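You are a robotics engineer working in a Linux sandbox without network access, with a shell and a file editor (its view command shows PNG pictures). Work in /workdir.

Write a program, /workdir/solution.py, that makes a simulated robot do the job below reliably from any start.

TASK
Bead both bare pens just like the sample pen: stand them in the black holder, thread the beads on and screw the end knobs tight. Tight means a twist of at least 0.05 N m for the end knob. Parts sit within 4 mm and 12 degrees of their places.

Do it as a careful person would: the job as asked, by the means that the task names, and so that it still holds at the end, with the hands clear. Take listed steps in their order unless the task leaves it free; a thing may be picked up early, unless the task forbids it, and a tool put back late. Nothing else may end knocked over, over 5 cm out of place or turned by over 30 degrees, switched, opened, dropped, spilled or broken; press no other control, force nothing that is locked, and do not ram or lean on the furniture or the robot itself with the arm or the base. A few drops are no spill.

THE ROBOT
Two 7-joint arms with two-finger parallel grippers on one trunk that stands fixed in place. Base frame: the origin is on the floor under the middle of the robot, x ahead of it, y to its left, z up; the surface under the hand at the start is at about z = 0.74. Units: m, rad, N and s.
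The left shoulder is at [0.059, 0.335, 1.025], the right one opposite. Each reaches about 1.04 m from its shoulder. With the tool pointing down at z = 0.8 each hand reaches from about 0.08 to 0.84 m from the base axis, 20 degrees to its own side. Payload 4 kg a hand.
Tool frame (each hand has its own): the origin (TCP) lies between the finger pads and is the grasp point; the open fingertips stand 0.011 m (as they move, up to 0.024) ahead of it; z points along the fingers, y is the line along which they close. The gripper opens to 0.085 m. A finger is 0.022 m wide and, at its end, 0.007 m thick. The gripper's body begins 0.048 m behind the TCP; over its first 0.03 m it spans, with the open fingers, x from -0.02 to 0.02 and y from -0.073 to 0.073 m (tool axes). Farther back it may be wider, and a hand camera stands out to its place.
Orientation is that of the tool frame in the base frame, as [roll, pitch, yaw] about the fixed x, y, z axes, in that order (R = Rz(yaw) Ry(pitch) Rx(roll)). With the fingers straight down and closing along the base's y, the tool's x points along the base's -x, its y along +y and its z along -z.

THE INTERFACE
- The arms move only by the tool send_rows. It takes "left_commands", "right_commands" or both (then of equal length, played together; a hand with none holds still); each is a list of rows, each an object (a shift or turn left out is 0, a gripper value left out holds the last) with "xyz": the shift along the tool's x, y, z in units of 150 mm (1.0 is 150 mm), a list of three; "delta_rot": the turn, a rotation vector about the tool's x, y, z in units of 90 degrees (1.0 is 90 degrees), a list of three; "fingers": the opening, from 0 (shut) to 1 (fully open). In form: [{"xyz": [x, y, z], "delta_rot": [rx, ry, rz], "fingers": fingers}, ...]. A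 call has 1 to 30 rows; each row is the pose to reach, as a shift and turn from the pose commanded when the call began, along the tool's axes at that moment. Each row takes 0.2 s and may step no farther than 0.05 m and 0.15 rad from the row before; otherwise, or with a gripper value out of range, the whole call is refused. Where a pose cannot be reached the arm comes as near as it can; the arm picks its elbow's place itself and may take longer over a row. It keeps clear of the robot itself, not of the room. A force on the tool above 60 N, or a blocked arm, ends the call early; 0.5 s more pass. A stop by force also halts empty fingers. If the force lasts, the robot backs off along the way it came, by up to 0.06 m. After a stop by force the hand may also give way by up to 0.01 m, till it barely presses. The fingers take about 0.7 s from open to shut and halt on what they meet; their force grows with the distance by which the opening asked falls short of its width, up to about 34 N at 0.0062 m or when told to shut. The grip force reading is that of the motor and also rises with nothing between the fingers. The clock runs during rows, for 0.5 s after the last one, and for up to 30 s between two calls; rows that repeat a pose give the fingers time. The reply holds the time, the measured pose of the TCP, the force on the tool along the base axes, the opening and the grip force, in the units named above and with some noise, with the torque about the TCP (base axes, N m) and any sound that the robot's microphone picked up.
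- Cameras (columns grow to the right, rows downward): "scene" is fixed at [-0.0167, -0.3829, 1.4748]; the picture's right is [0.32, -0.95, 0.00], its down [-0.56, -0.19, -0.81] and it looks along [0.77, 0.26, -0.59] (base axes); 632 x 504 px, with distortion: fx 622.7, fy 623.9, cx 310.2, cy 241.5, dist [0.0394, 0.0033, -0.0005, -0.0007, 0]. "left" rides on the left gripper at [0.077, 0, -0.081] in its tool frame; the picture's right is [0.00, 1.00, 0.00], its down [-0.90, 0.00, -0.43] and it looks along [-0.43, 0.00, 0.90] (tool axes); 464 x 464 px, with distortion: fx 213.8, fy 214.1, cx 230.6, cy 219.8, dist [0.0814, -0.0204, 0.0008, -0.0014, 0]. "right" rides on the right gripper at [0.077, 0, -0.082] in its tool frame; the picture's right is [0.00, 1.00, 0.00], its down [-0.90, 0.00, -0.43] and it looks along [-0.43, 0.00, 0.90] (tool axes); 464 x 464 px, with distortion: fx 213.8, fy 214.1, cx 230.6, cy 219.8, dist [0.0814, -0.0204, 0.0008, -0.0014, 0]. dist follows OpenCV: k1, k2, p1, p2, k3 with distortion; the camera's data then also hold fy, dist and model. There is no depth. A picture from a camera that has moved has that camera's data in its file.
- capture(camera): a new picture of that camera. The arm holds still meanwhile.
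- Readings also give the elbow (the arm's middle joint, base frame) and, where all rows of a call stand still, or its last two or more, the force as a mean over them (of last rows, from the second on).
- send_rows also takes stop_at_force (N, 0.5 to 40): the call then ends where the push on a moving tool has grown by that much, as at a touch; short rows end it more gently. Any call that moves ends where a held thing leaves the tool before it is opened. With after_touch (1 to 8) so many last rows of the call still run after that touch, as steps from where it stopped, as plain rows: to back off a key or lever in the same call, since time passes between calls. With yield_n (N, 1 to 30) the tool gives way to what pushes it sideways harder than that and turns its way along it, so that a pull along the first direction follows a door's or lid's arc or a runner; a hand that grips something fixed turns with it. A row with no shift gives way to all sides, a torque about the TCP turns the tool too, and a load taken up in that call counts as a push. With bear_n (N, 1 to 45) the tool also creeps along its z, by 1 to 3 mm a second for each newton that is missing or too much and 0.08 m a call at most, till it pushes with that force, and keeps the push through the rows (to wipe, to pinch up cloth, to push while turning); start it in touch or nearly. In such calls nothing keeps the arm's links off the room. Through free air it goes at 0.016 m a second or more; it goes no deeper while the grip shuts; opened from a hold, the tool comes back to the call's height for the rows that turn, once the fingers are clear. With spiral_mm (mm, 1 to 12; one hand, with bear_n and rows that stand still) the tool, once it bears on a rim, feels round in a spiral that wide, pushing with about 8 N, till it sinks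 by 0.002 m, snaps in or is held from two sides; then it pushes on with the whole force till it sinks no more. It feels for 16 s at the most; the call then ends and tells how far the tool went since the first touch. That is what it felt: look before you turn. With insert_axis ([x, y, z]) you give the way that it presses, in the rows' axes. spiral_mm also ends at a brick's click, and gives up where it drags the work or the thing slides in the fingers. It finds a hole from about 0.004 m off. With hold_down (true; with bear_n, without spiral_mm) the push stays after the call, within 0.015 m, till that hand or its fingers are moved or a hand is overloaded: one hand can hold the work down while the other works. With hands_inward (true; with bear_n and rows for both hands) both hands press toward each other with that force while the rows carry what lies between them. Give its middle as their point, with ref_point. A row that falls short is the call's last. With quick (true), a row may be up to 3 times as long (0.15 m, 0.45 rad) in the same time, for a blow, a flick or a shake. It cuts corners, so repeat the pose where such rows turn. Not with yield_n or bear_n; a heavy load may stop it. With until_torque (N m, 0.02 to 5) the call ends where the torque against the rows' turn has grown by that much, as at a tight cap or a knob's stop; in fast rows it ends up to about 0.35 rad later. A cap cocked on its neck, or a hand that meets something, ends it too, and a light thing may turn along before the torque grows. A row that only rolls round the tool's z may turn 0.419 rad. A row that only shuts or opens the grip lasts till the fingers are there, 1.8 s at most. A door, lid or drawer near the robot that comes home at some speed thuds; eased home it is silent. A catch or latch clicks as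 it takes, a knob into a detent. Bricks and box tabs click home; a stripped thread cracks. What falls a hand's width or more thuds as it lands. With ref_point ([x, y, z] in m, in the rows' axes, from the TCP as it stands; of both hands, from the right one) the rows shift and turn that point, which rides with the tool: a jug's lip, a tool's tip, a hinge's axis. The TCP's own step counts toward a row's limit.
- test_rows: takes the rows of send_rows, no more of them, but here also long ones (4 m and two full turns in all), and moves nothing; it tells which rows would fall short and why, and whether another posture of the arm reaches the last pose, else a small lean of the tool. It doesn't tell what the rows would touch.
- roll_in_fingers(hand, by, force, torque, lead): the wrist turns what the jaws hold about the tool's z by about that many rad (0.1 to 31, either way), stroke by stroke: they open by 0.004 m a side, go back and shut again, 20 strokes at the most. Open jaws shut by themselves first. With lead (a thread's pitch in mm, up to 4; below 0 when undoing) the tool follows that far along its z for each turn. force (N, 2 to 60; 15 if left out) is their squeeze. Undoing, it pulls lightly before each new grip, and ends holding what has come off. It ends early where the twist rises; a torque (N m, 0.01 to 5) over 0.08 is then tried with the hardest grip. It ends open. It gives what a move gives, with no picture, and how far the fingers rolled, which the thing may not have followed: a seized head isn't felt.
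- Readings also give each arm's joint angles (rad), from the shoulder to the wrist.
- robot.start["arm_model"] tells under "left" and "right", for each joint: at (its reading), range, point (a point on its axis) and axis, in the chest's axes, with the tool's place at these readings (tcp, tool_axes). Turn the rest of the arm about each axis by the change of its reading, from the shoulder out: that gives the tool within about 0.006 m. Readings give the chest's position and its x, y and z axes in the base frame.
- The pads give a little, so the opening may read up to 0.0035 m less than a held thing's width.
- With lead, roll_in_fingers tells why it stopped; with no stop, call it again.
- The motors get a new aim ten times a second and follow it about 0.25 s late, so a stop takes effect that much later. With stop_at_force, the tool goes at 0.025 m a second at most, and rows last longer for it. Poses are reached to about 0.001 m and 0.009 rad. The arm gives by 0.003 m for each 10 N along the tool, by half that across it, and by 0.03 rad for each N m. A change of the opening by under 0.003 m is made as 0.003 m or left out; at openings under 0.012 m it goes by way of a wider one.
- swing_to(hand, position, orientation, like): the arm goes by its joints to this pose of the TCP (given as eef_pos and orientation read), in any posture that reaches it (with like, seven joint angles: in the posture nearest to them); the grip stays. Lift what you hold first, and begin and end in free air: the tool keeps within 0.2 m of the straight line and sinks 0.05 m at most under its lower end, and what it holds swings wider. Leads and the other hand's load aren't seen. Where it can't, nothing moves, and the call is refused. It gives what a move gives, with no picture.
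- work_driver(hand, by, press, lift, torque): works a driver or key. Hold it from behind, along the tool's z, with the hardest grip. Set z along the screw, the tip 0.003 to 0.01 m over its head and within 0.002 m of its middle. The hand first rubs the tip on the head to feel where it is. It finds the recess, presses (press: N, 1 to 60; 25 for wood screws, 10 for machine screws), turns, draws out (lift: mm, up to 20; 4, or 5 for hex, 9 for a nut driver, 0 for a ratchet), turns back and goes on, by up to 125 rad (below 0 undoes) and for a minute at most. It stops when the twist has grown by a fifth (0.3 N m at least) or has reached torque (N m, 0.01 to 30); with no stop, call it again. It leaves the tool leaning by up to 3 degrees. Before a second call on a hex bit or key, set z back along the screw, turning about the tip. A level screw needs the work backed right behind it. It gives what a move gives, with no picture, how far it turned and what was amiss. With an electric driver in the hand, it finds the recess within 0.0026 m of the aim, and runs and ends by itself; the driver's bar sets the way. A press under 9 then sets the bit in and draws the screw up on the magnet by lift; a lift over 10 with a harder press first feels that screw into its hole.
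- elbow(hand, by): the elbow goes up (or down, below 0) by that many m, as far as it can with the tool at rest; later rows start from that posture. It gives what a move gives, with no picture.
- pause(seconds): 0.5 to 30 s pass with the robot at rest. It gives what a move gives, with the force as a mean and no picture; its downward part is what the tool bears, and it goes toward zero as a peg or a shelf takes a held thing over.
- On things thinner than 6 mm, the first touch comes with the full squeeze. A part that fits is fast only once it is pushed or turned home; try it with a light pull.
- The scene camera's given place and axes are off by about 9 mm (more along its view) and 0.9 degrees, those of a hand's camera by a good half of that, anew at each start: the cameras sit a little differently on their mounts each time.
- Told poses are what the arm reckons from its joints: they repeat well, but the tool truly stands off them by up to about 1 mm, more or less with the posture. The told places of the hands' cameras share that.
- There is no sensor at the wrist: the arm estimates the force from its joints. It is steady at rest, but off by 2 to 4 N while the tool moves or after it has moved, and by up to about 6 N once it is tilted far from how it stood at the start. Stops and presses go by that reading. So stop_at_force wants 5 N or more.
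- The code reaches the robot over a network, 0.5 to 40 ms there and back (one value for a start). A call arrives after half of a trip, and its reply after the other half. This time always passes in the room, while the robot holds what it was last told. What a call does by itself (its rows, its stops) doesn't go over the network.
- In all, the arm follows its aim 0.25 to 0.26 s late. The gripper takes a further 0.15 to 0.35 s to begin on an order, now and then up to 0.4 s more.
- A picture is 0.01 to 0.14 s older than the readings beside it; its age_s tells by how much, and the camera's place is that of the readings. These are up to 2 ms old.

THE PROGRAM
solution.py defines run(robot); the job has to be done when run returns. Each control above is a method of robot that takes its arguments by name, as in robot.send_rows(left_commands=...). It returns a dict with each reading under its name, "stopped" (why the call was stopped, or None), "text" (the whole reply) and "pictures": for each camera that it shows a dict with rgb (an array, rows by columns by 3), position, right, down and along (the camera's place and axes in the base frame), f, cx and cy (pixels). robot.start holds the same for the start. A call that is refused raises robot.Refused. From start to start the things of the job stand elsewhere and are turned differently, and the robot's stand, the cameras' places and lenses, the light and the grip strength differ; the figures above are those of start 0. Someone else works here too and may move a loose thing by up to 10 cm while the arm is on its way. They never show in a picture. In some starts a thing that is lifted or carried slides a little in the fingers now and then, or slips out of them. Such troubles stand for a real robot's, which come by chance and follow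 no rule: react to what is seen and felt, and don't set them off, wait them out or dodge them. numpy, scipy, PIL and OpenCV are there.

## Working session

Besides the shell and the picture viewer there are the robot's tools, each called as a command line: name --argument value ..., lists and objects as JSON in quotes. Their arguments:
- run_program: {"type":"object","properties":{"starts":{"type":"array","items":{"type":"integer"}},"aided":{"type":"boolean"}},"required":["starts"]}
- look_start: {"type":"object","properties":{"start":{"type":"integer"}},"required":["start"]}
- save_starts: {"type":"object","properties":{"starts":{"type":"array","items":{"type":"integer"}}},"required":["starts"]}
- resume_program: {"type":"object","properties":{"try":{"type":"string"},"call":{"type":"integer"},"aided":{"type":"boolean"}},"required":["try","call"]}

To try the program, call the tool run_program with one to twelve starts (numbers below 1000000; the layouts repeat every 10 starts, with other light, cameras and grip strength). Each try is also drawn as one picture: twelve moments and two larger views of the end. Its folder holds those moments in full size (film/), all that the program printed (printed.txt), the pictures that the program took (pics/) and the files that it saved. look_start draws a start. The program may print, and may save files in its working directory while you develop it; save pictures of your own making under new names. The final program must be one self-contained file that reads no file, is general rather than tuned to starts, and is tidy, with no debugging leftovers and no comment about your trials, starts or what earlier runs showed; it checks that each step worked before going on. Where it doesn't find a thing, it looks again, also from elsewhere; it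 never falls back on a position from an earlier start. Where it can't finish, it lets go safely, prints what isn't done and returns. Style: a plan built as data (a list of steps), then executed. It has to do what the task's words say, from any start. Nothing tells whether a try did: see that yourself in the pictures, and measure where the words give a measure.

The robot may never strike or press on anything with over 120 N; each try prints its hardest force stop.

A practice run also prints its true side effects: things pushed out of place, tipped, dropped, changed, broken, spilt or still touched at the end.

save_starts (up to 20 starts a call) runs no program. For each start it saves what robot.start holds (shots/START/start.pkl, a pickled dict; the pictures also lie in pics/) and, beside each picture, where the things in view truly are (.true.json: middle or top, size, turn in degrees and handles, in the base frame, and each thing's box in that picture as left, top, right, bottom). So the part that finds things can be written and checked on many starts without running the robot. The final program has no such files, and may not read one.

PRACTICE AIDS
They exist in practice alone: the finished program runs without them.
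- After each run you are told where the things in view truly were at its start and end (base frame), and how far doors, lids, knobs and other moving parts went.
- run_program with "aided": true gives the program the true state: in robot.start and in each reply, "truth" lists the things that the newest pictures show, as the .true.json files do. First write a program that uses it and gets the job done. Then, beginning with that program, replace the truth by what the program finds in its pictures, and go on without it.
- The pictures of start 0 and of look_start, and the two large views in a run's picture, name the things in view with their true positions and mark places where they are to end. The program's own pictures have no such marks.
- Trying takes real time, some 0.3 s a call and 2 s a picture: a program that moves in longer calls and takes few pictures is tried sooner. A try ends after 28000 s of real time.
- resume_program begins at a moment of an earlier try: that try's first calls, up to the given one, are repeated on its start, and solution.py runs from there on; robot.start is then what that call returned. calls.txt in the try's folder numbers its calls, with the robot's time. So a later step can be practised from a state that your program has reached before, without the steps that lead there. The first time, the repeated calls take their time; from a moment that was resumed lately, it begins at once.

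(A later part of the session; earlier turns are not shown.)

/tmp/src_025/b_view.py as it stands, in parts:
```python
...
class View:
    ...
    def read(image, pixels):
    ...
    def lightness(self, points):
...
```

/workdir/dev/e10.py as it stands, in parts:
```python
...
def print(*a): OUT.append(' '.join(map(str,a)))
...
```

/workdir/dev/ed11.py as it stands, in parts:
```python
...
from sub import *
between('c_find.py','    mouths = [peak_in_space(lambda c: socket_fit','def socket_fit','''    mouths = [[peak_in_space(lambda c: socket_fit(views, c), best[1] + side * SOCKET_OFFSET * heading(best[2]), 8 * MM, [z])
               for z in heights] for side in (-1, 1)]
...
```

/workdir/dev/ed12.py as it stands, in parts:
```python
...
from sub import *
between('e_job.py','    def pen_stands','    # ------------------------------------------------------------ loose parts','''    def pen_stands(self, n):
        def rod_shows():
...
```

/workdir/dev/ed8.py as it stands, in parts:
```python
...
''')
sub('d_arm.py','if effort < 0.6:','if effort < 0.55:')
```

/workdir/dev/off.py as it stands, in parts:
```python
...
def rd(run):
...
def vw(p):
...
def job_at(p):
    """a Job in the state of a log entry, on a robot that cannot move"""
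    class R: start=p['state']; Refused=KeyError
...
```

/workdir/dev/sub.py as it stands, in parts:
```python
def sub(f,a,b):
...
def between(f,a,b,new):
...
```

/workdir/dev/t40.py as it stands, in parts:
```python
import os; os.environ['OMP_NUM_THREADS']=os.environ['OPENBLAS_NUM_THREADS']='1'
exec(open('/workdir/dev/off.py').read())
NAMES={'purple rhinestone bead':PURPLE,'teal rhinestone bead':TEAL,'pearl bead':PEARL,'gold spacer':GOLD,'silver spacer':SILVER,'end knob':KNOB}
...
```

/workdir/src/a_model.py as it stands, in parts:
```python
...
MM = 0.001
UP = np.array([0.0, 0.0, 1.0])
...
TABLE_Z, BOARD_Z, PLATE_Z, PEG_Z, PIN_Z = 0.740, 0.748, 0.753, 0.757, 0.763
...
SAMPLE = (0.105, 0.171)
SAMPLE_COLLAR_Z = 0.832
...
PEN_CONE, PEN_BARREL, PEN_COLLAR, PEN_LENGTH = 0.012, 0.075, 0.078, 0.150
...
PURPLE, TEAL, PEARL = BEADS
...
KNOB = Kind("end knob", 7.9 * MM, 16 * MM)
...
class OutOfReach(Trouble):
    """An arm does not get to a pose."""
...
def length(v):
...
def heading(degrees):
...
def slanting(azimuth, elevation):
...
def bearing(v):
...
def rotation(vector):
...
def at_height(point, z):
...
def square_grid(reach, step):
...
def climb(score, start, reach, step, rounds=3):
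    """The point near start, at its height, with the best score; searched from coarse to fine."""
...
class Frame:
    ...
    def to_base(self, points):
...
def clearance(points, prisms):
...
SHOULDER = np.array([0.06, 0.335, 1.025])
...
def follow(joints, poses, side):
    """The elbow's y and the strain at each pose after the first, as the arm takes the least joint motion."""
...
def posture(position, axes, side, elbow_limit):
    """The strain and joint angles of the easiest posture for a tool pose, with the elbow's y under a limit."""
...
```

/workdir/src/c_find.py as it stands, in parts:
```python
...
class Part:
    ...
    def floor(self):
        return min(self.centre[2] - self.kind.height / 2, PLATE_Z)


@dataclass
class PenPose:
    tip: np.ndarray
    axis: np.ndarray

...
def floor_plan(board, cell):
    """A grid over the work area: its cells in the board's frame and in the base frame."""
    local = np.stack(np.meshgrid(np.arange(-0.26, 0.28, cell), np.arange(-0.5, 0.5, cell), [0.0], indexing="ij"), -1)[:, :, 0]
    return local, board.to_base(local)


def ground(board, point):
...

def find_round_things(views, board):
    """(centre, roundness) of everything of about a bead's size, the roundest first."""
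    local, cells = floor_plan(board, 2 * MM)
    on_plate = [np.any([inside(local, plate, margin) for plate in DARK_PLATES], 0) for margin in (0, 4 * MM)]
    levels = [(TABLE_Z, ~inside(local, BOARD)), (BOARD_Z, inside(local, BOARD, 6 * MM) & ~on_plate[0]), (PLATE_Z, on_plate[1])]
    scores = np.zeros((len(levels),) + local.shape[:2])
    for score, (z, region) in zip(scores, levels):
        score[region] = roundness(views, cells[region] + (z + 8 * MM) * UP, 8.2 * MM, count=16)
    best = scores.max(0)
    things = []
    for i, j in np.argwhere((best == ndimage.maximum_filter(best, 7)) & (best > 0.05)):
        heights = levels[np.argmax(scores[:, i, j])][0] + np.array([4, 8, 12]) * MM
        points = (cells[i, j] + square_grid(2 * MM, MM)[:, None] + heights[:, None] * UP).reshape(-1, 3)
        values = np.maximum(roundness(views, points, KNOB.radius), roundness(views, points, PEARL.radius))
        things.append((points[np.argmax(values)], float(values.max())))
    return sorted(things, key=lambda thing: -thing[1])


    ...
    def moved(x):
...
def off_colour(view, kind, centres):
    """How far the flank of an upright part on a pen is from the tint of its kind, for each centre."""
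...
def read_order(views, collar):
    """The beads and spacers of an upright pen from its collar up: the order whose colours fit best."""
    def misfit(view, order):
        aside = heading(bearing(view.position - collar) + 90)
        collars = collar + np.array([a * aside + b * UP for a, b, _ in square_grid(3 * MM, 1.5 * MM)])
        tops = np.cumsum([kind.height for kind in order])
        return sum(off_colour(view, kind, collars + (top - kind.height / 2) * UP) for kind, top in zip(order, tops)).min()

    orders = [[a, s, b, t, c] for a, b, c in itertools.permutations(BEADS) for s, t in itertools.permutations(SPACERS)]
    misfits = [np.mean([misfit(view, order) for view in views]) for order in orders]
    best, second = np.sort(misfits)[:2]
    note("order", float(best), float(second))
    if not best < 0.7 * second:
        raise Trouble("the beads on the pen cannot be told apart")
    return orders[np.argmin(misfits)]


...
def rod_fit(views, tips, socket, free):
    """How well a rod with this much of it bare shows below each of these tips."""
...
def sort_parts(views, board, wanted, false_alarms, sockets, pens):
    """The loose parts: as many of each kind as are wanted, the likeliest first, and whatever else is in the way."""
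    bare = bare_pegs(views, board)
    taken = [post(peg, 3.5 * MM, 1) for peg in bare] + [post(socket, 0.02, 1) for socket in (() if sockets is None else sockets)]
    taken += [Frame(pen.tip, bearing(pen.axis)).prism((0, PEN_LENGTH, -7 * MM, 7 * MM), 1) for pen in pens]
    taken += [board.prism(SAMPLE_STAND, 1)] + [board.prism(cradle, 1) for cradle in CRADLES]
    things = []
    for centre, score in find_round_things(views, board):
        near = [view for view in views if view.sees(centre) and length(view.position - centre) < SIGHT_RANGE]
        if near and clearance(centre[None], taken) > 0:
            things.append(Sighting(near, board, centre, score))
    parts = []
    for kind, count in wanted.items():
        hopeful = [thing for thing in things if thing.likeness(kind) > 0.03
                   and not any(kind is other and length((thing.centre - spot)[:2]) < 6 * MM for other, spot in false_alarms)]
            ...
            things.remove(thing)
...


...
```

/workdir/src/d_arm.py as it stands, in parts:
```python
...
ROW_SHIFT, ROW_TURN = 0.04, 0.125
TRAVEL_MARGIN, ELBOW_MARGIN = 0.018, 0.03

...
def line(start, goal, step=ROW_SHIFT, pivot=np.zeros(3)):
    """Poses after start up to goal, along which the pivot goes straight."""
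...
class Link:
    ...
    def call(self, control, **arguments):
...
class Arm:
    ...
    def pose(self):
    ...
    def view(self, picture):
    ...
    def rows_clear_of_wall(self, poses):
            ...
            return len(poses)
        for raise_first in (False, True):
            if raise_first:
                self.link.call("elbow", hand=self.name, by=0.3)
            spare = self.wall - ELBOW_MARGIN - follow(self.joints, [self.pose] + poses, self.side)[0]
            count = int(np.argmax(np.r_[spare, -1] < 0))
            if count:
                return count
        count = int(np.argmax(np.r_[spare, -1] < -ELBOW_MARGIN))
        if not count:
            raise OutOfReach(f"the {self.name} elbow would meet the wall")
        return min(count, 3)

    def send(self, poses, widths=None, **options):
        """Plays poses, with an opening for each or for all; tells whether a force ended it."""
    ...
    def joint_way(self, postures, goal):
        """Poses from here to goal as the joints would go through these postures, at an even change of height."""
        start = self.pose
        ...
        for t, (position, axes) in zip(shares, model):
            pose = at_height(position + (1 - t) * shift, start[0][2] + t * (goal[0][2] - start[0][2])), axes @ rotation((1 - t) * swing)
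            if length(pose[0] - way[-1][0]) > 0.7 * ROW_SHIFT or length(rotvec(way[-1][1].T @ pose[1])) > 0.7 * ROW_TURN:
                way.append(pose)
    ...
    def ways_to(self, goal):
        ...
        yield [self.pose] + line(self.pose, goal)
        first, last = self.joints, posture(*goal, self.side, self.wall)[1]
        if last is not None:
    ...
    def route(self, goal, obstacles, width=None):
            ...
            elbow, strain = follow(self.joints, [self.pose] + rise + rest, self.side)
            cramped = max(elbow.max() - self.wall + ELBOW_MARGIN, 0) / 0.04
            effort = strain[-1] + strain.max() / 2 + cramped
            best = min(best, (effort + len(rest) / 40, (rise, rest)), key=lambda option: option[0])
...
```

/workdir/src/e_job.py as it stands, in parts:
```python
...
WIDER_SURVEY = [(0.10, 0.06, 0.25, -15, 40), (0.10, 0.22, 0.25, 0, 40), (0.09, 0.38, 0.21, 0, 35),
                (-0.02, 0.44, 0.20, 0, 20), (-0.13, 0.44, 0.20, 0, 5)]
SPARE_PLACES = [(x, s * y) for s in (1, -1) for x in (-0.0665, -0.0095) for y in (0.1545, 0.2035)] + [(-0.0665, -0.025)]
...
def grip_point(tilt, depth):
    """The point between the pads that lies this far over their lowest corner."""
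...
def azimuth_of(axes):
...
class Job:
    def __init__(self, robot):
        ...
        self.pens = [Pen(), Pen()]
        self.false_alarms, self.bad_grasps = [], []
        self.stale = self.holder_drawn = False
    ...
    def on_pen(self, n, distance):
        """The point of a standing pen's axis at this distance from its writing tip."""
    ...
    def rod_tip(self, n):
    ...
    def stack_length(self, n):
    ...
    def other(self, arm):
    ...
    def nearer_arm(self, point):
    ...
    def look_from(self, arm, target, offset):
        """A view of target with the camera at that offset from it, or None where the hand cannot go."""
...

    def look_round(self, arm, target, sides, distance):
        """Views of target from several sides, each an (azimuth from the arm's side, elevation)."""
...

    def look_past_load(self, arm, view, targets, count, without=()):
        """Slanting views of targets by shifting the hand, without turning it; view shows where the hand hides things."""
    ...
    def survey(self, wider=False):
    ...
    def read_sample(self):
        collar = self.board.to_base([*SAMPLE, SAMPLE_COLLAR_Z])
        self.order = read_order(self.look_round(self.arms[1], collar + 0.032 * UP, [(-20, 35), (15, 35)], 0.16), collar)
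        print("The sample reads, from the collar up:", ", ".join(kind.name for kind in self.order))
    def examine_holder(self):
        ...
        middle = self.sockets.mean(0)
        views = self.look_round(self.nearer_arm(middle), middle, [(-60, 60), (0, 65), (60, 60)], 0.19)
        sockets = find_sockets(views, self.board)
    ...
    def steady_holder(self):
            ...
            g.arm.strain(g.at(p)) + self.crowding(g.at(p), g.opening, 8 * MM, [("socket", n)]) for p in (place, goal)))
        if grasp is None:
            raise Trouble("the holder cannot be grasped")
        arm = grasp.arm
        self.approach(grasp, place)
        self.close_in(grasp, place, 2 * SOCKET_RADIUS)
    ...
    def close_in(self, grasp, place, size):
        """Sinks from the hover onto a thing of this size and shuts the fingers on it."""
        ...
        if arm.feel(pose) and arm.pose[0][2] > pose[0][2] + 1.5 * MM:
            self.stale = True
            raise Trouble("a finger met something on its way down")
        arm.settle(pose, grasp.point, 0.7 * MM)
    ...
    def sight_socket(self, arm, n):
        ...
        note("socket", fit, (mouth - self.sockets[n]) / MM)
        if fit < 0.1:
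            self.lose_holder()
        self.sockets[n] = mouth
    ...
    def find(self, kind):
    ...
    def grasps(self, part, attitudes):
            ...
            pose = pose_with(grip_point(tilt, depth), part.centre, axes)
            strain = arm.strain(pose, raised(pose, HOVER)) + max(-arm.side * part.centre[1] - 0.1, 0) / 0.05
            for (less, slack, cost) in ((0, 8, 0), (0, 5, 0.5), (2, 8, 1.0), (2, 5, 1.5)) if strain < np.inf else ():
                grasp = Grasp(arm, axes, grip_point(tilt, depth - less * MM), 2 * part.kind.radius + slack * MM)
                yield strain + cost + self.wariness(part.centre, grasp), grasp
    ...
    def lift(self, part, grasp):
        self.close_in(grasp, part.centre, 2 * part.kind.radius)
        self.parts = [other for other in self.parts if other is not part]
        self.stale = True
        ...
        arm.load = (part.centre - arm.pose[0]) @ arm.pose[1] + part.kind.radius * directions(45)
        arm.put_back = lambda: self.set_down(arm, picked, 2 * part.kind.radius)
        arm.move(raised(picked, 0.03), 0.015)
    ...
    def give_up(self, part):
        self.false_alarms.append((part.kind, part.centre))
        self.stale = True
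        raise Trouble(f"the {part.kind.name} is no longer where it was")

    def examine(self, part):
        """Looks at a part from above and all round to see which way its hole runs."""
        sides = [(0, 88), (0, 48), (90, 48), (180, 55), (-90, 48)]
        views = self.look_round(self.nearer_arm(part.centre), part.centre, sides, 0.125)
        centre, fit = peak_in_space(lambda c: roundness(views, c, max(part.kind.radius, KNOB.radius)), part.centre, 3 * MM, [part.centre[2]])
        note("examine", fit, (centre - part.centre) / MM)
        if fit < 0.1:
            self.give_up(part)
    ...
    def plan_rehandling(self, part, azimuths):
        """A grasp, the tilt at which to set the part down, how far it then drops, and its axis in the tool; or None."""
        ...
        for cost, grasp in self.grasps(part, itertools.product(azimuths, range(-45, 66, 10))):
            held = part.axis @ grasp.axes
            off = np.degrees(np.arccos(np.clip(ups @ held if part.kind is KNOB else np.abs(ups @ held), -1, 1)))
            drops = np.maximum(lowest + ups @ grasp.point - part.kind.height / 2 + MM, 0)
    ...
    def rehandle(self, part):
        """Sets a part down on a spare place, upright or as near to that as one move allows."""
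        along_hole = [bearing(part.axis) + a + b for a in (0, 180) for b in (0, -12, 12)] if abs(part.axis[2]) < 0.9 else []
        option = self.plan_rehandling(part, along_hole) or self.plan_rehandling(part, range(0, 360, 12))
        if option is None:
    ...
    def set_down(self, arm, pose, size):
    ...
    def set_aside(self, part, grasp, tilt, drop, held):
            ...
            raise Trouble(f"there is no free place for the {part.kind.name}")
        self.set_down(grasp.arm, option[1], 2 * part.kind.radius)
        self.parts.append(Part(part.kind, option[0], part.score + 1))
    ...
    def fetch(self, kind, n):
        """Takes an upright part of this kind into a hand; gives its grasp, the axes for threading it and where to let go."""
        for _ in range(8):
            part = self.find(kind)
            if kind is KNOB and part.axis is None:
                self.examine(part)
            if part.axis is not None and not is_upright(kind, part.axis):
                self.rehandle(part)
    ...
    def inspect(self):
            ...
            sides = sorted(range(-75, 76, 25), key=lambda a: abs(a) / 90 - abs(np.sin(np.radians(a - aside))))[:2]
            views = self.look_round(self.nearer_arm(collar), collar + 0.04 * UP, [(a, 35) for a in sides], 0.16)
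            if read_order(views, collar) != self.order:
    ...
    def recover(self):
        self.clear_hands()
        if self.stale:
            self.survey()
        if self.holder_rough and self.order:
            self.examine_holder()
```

View /workdir/v/a.png

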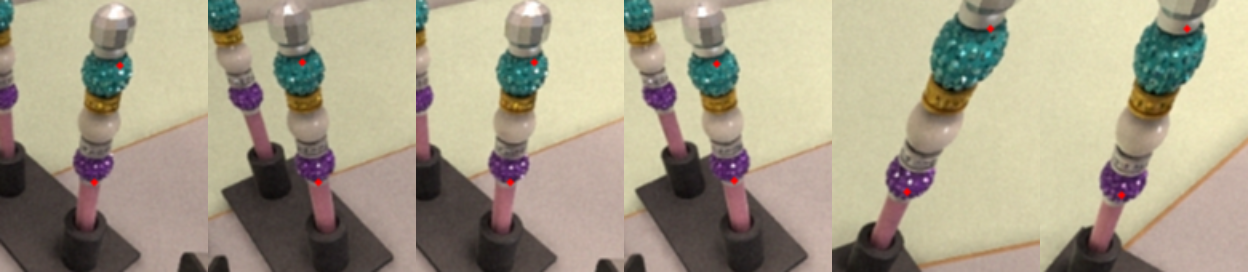

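```bash
cd /workdir && cat > dev/ed13.py <<'E'
import sys; sys.path.insert(0,'/workdir/dev')
from sub import *
# --- wall and routes
sub('d_arm.py','TRAVEL_MARGIN, ELBOW_MARGIN = 0.018, 0.03','TRAVEL_MARGIN, ELBOW_MARGIN = 0.018, 0.06')
between('d_arm.py','        for raise_first in','    def send(','''        for raise_first in (False, True):
            if raise_first:
                self.link.call("elbow", hand=self.name, by=0.3)
            spare = self.wall - ELBOW_MARGIN - follow(self.joints, [self.pose] + poses, self.side)[0]
            count = int(np.argmax(np.r_[spare, -1] < 0))
            if count:
                return min(count, 8 + int(np.argmax(np.r_[spare[8:], -1] < 0.04)))
        count = int(np.argmax(np.r_[spare, -1] < -0.02))
        if not count:
            raise OutOfReach(f"the {self.name} elbow would meet the wall")
        return min(count, 3)

''')
sub('d_arm.py','postures, at an even change of height."""','postures, but never under the straight line."""')
sub('d_arm.py','''            pose = at_height(position + (1 - t) * shift, start[0][2] + t * (goal[0][2] - start[0][2])), axes @ rotation((1 - t) * swing)
''','''            pose = position + (1 - t) * shift, axes @ rotation((1 - t) * swing)
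            pose[0][2] = max(pose[0][2], start[0][2] + t * (goal[0][2] - start[0][2]))
''')
sub('d_arm.py','posture(*goal, self.side, self.wall)[1]','posture(*goal, self.side, self.wall - ELBOW_MARGIN)[1]')
sub('d_arm.py','''ELBOW_MARGIN, 0) / 0.04
''','''ELBOW_MARGIN, 0) / 0.025
''')
# --- finding
sub('c_find.py','np.arange(-0.26, 0.28, cell), np.arange(-0.5, 0.5, cell)','np.arange(-0.26, 0.36, cell), np.arange(-0.72, 0.56, cell)')
sub('c_find.py','def find_round_things','''def flatness(views, spot):
    """From 0 to 1: how alike the floor round a spot looks from the nearest views, as print does."""
    nearest = sorted(views, key=lambda view: length(view.position - spot))[:5]
    patches = [view.lightness(spot + square_grid(12 * MM, 0.5 * MM)).reshape(49, 49) for view in nearest]
    patches = [patch - cv2.GaussianBlur(patch, (0, 0), 4) for patch in patches]
    return np.median([cv2.matchTemplate(a[5:-5, 5:-5], b[8:-8, 8:-8], cv2.TM_CCOEFF_NORMED).max()
                      for a, b in itertools.combinations(patches, 2)] or 0)


def find_round_things''')
sub('c_find.py','''        if near and clearance(centre[None], taken) > 0:
''','''        if near and clearance(centre[None], taken) > 0 and (score > 0.2 or flatness(near, at_height(centre, ground(board, centre))) < 0.6):
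''')
between('c_find.py','    def misfit(view, order):','    orders = [[a','''    def misfit(view, order):
        aside = heading(bearing(view.position - collar) + 90)
        collars = collar + np.array([a * aside + b * UP for a, b, _ in square_grid(4.5 * MM, 1.5 * MM)])
        middles = np.cumsum([kind.height for kind in order]) - [kind.height / 2 for kind in order]
        return min(sum(off_colour(view, kind, collars + middle * (UP + lean * aside)) for kind, middle in zip(order, middles)).min()
                   for lean in (-0.04, 0, 0.04))

''')
sub('c_find.py','''        return min(self.centre[2] - self.kind.height / 2, PLATE_Z)
''','''        return min(self.centre[2] - self.kind.height / 2, PLATE_Z)

    def width(self, axes):
        """How far apart it holds the fingers of a tool with these axes: a lying knob is widest over its foot."""
        endways = 0 if self.axis is None or self.kind is not KNOB else abs(self.axis @ axes[:, 1])
        return 2 * self.kind.radius + 2.5 * MM * endways
''')
sub('e_job.py','''                (-0.02, 0.44, 0.20, 0, 20), (-0.13, 0.44, 0.20, 0, 5)]''','''                (-0.02, 0.44, 0.20, 0, 20), (-0.13, 0.44, 0.20, 0, 5), (-0.10, 0.58, 0.20, 15, 10),
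                (0.06, 0.58, 0.20, 15, 30), (0.20, 0.42, 0.20, 0, 50), (0.20, 0.25, 0.24, 0, 55), (0.20, 0.06, 0.24, -15, 55)]''')
sub('e_job.py','''grip_point(tilt, depth - less * MM), 2 * part.kind.radius + slack * MM)''','''grip_point(tilt, depth - less * MM), part.width(axes) + slack * MM)''')
sub('e_job.py','''        self.close_in(grasp, part.centre, 2 * part.kind.radius)
''','''        size = part.width(grasp.axes)
        self.close_in(grasp, part.centre, size)
''')
sub('e_job.py','self.set_down(arm, picked, 2 * part.kind.radius)','self.set_down(arm, picked, size)')
sub('e_job.py','self.set_down(grasp.arm, option[1], 2 * part.kind.radius)','self.set_down(grasp.arm, option[1], part.width(grasp.axes))')
sub('e_job.py','''        self.stale = True
        arm, picked = grasp.arm''','''        self.stale, self.misses = True, 0
        arm, picked = grasp.arm''')
sub('e_job.py','''        self.false_alarms.append((part.kind, part.centre))
        self.stale = True''','''        self.false_alarms.append((part.kind, part.centre))
        self.stale, self.misses = True, self.misses + 1''')
sub('e_job.py','self.false_alarms, self.bad_grasps = [], []','self.false_alarms, self.bad_grasps, self.misses = [], [], 0')
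sub('e_job.py','''        if self.stale:
            self.survey()
''','''        if self.stale:
            self.survey(wider=self.misses > 1)
''')
between('e_job.py','    def look_round','    def look_past_load','''    def look_round(self, target, sides, distance, fewest=2, arm=None):
        """Views of target from several sides, each an (azimuth from the arm's side, elevation); by the other hand if need be."""
        arm, views = arm or self.nearer_arm(target), []
        for arm in (arm, self.other(arm)):
            toward_arm = bearing(SHOULDER * [1, arm.side, 1] - target)
            views += filter(None, (self.look_from(arm, target, distance * slanting(toward_arm + a, e)) for a, e in sides))
            if len(views) >= fewest:
                return views
        raise OutOfReach("there is no room to look from")

''')
sub('e_job.py','self.look_round(self.arms[1], collar + 0.032 * UP, [(-20, 35), (15, 35)], 0.16)','self.look_round(collar + 0.032 * UP, [(-20, 35), (15, 35)], 0.16, arm=self.arms[1])')
sub('e_job.py','self.look_round(self.nearer_arm(middle), middle,','self.look_round(middle,')
sub('e_job.py','self.look_round(self.nearer_arm(collar), collar + 0.04','self.look_round(collar + 0.04')
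between('e_job.py','    def examine(self, part)','        centre, fit = peak_in_space','''    def examine(self, part):
        """Looks at a part from above and all round to see which way its hole runs; without room for that it is moved."""
        try:
            views = self.look_round(part.centre, [(0, 88), (0, 48), (90, 48), (180, 55), (-90, 48)], 0.125, fewest=3)
        except OutOfReach:
            return self.rehandle(part)
''')
sub('e_job.py','if fit < 0.1:\n            self.give_up','if fit < 0.125:\n            self.give_up')
sub('e_job.py','            held = part.axis @ grasp.axes\n','            held = (UP if part.axis is None else part.axis) @ grasp.axes\n')
sub('e_job.py','''        along_hole = [bearing(part.axis) + a + b for a in (0, 180) for b in (0, -12, 12)] if abs(part.axis[2]) < 0.9 else []
''','''        lying = part.axis is not None and abs(part.axis[2]) < 0.9
        along_hole = [bearing(part.axis) + a + b for a in (0, 180) for b in (0, -12, 12)] if lying else []
''')
sub('e_job.py','''        for _ in range(8):
            part = self.find(kind)
            if kind is KNOB and part.axis is None:
                self.examine(part)
''','''        for _ in range(10):
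            part = self.find(kind)
            if kind is KNOB and part.axis is None:
                self.examine(part)
                continue
''')
sub('e_job.py','''            if grasp is None:
                self.examine(part)
                self.rehandle(part)
''','''            if grasp is None:
                self.rehandle(part)
''')
sub('e_job.py','max(-arm.side * part.centre[1] - 0.1, 0) / 0.05','max(-arm.side * part.centre[1] - 0.1, 0) / 0.05')
E
python3 dev/ed13.py; sed -i 's/arm.wall, self.lag/&/' src/d_arm.py; cat > dev/t45.py <<'E'
exec(open('/workdir/dev/off.py').read())
L=rd('026_start11'); j=job_at(L[-1]); part=[p for p in j.parts if p.kind is PEARL][0]; t0=time.time()
o=j.plan_rehandling(part,range(0,360,12)); print(time.time()-t0, o and (o[0].arm.name,azimuth_of(o[0].axes),np.degrees(np.arcsin(o[0].axes[2,0])),o[1:]))
import io,contextlib
def note(*a): R.append(np.round(a[1:],2))
for run in ('026_start16','026_start13','025_start1','025_start4'):
    L=rd(run); R=[]
    for tag in ('read_sample','inspect'):
        I=[i for i,p in enumerate(L) if tag in p['tag']]
        for k in range(0,len(I),2):
            P=[L[i] for i in I[k:k+2]]; j=job_at(P[0]); V=[vw(p) for p in P]
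            c=j.board.to_base([*SAMPLE,SAMPLE_COLLAR_Z]) if tag!='inspect' else min((j.on_pen(n,PEN_COLLAR) for n in (0,1)),key=lambda c: sum(abs(length(v.position-c-.04*UP)-.16) for v in V))
            try: ok=read_order(V,c)==j.order
            except Trouble: ok=None
            R.append(ok)
    print(run,*R)
# rod noise floor
for run in ('026_start17','026_start14','026_start16'):
    L=rd(run); I=[i for i,p in enumerate(L) if 'bring_over_rod/look_past_load' in p['tag']]; F=[]
    for k in range(0,len(I),3):
        P=[L[i] for i in I[k:k+3]]; j=job_at(P[0]); V=[vw(p) for p in P]; n=int(np.argmin([sum(length(v.position-j.rod_tip(n)) for v in V) for n in (0,1)]))
        for d in ([.02,0,0],[0,.025,0],[-.02,-.02,0]):
            s=j.sockets[n]+d; F.append(climb(lambda t: rod_fit(V,t,s,PEN_LENGTH-j.stack_length(n)),s+.112*UP,7*MM,.5*MM)[1])
    print(run,np.percentile(F,[50,90,100]))
E
python3 dev/t45.py; (python3 dev/t40.py 025_start{3,6,8} > /tmp/a.txt & python3 dev/t40.py 025_start{2,5} > /tmp/b.txt; wait; cat /tmp/a.txt /tmp/b.txt | grep -v " 5 pu" | sed 's/ \(pu\|si\|go\|te\)[0-9./]*//g')
```

```text
0.285067081451416 ('left', -59.99999999999997, np.float64(55.0), (np.int64(55), np.float64(0.0), array([ 0.819,  0.   , -0.574])))
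026_start16 [0.22 1.1 ] True [0.62 1.81] True [0.56 1.83] True [0.38 1.57] True
026_start13 [0.25 1.18] True [0.46 1.72] True [0.32 1.48] True
025_start1 [0.25 1.19] True [0.19 1.15] True [0.22 1.17] True
025_start4 [0.17 1.2 ] True [0.21 1.34] True [0.3  1.46] True [0.19 1.37] True [0.29 1.63] True [0.21 1.38] True [0.31 1.5 ] True
026_start17 [0.146 0.278 0.373]
026_start14 [0.131 0.29  0.35 ]
026_start16 [0.186 0.289 0.366]
025_start3 18 pe0.5/0.22 pe1.2/0.56 en1.7/0.25 en0.9/0.10
025_start3 14 pe0.9/0.19 en1.0/0.25 en1.9/0.05
025_start6 18 pe0.7/0.34 pe0.7/0.42 en1.2/0.06 en0.9/0.19
025_start6 24 pe0.5/0.36 pe0.5/0.33 en1.2/0.09 en0.5/0.21
025_start8 18 pe1.7/0.18 pe1.0/0.40 en1.1/0.18 en0.8/0.16
025_start8 14 en2.3/0.16 en0.8/0.19
025_start2 18 pe0.5/0.23 pe1.2/0.59 en1.4/0.08 en1.0/0.17
025_start2 14 pe0.2/0.20 pe1.1/0.57 en1.6/0.09 en0.8/0.17
025_start2 26 pe0.8/0.22 pe0.2/0.37 en1.8/0.10 en0.8/0.19
025_start5 18 pe1.2/0.28 pe1.3/0.63 en0.3/0.13 en0.8/0.19
025_start5 24 pe1.1/0.32 pe1.4/0.59 en0.6/0.22 en0.9/0.19
```

```bash
cd /workdir && ls && ls runs | tail -30 && wc -l src/* && cat build.sh
```

```text
build.sh
dev
pics
runs
shots
solution.py
src
start0
v
021_start9
022_start0
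022_start3
022_start6
022_start9
023_start0
023_start9
024_start0
024_start6
024_start9
025_start0
025_start1
025_start2
025_start3
025_start4
025_start5
025_start6
025_start7
025_start8
025_start9
026_start10
026_start11
026_start12
026_start13
026_start14
026_start15
026_start16
026_start17
026_start18
026_start19
   307 src/a_model.py
   223 src/b_view.py
   455 src/c_find.py
   200 src/d_arm.py
   927 src/e_job.py
    62 src/f_plan.py
    50 src/z_dev.py
  2224 total
#!/bin/sh
# ./build.sh [extra dev files]   |   ./build.sh final
cd /workdir
if [ "$1" = final ]; then cat src/[a-y]_*.py | grep -v '^ *note(' > solution.py; else cat src/[a-z]_*.py "$@" > solution.py; fi
python3 -c "import ast;ast.parse(open('solution.py').read())" && wc -l solution.py
```

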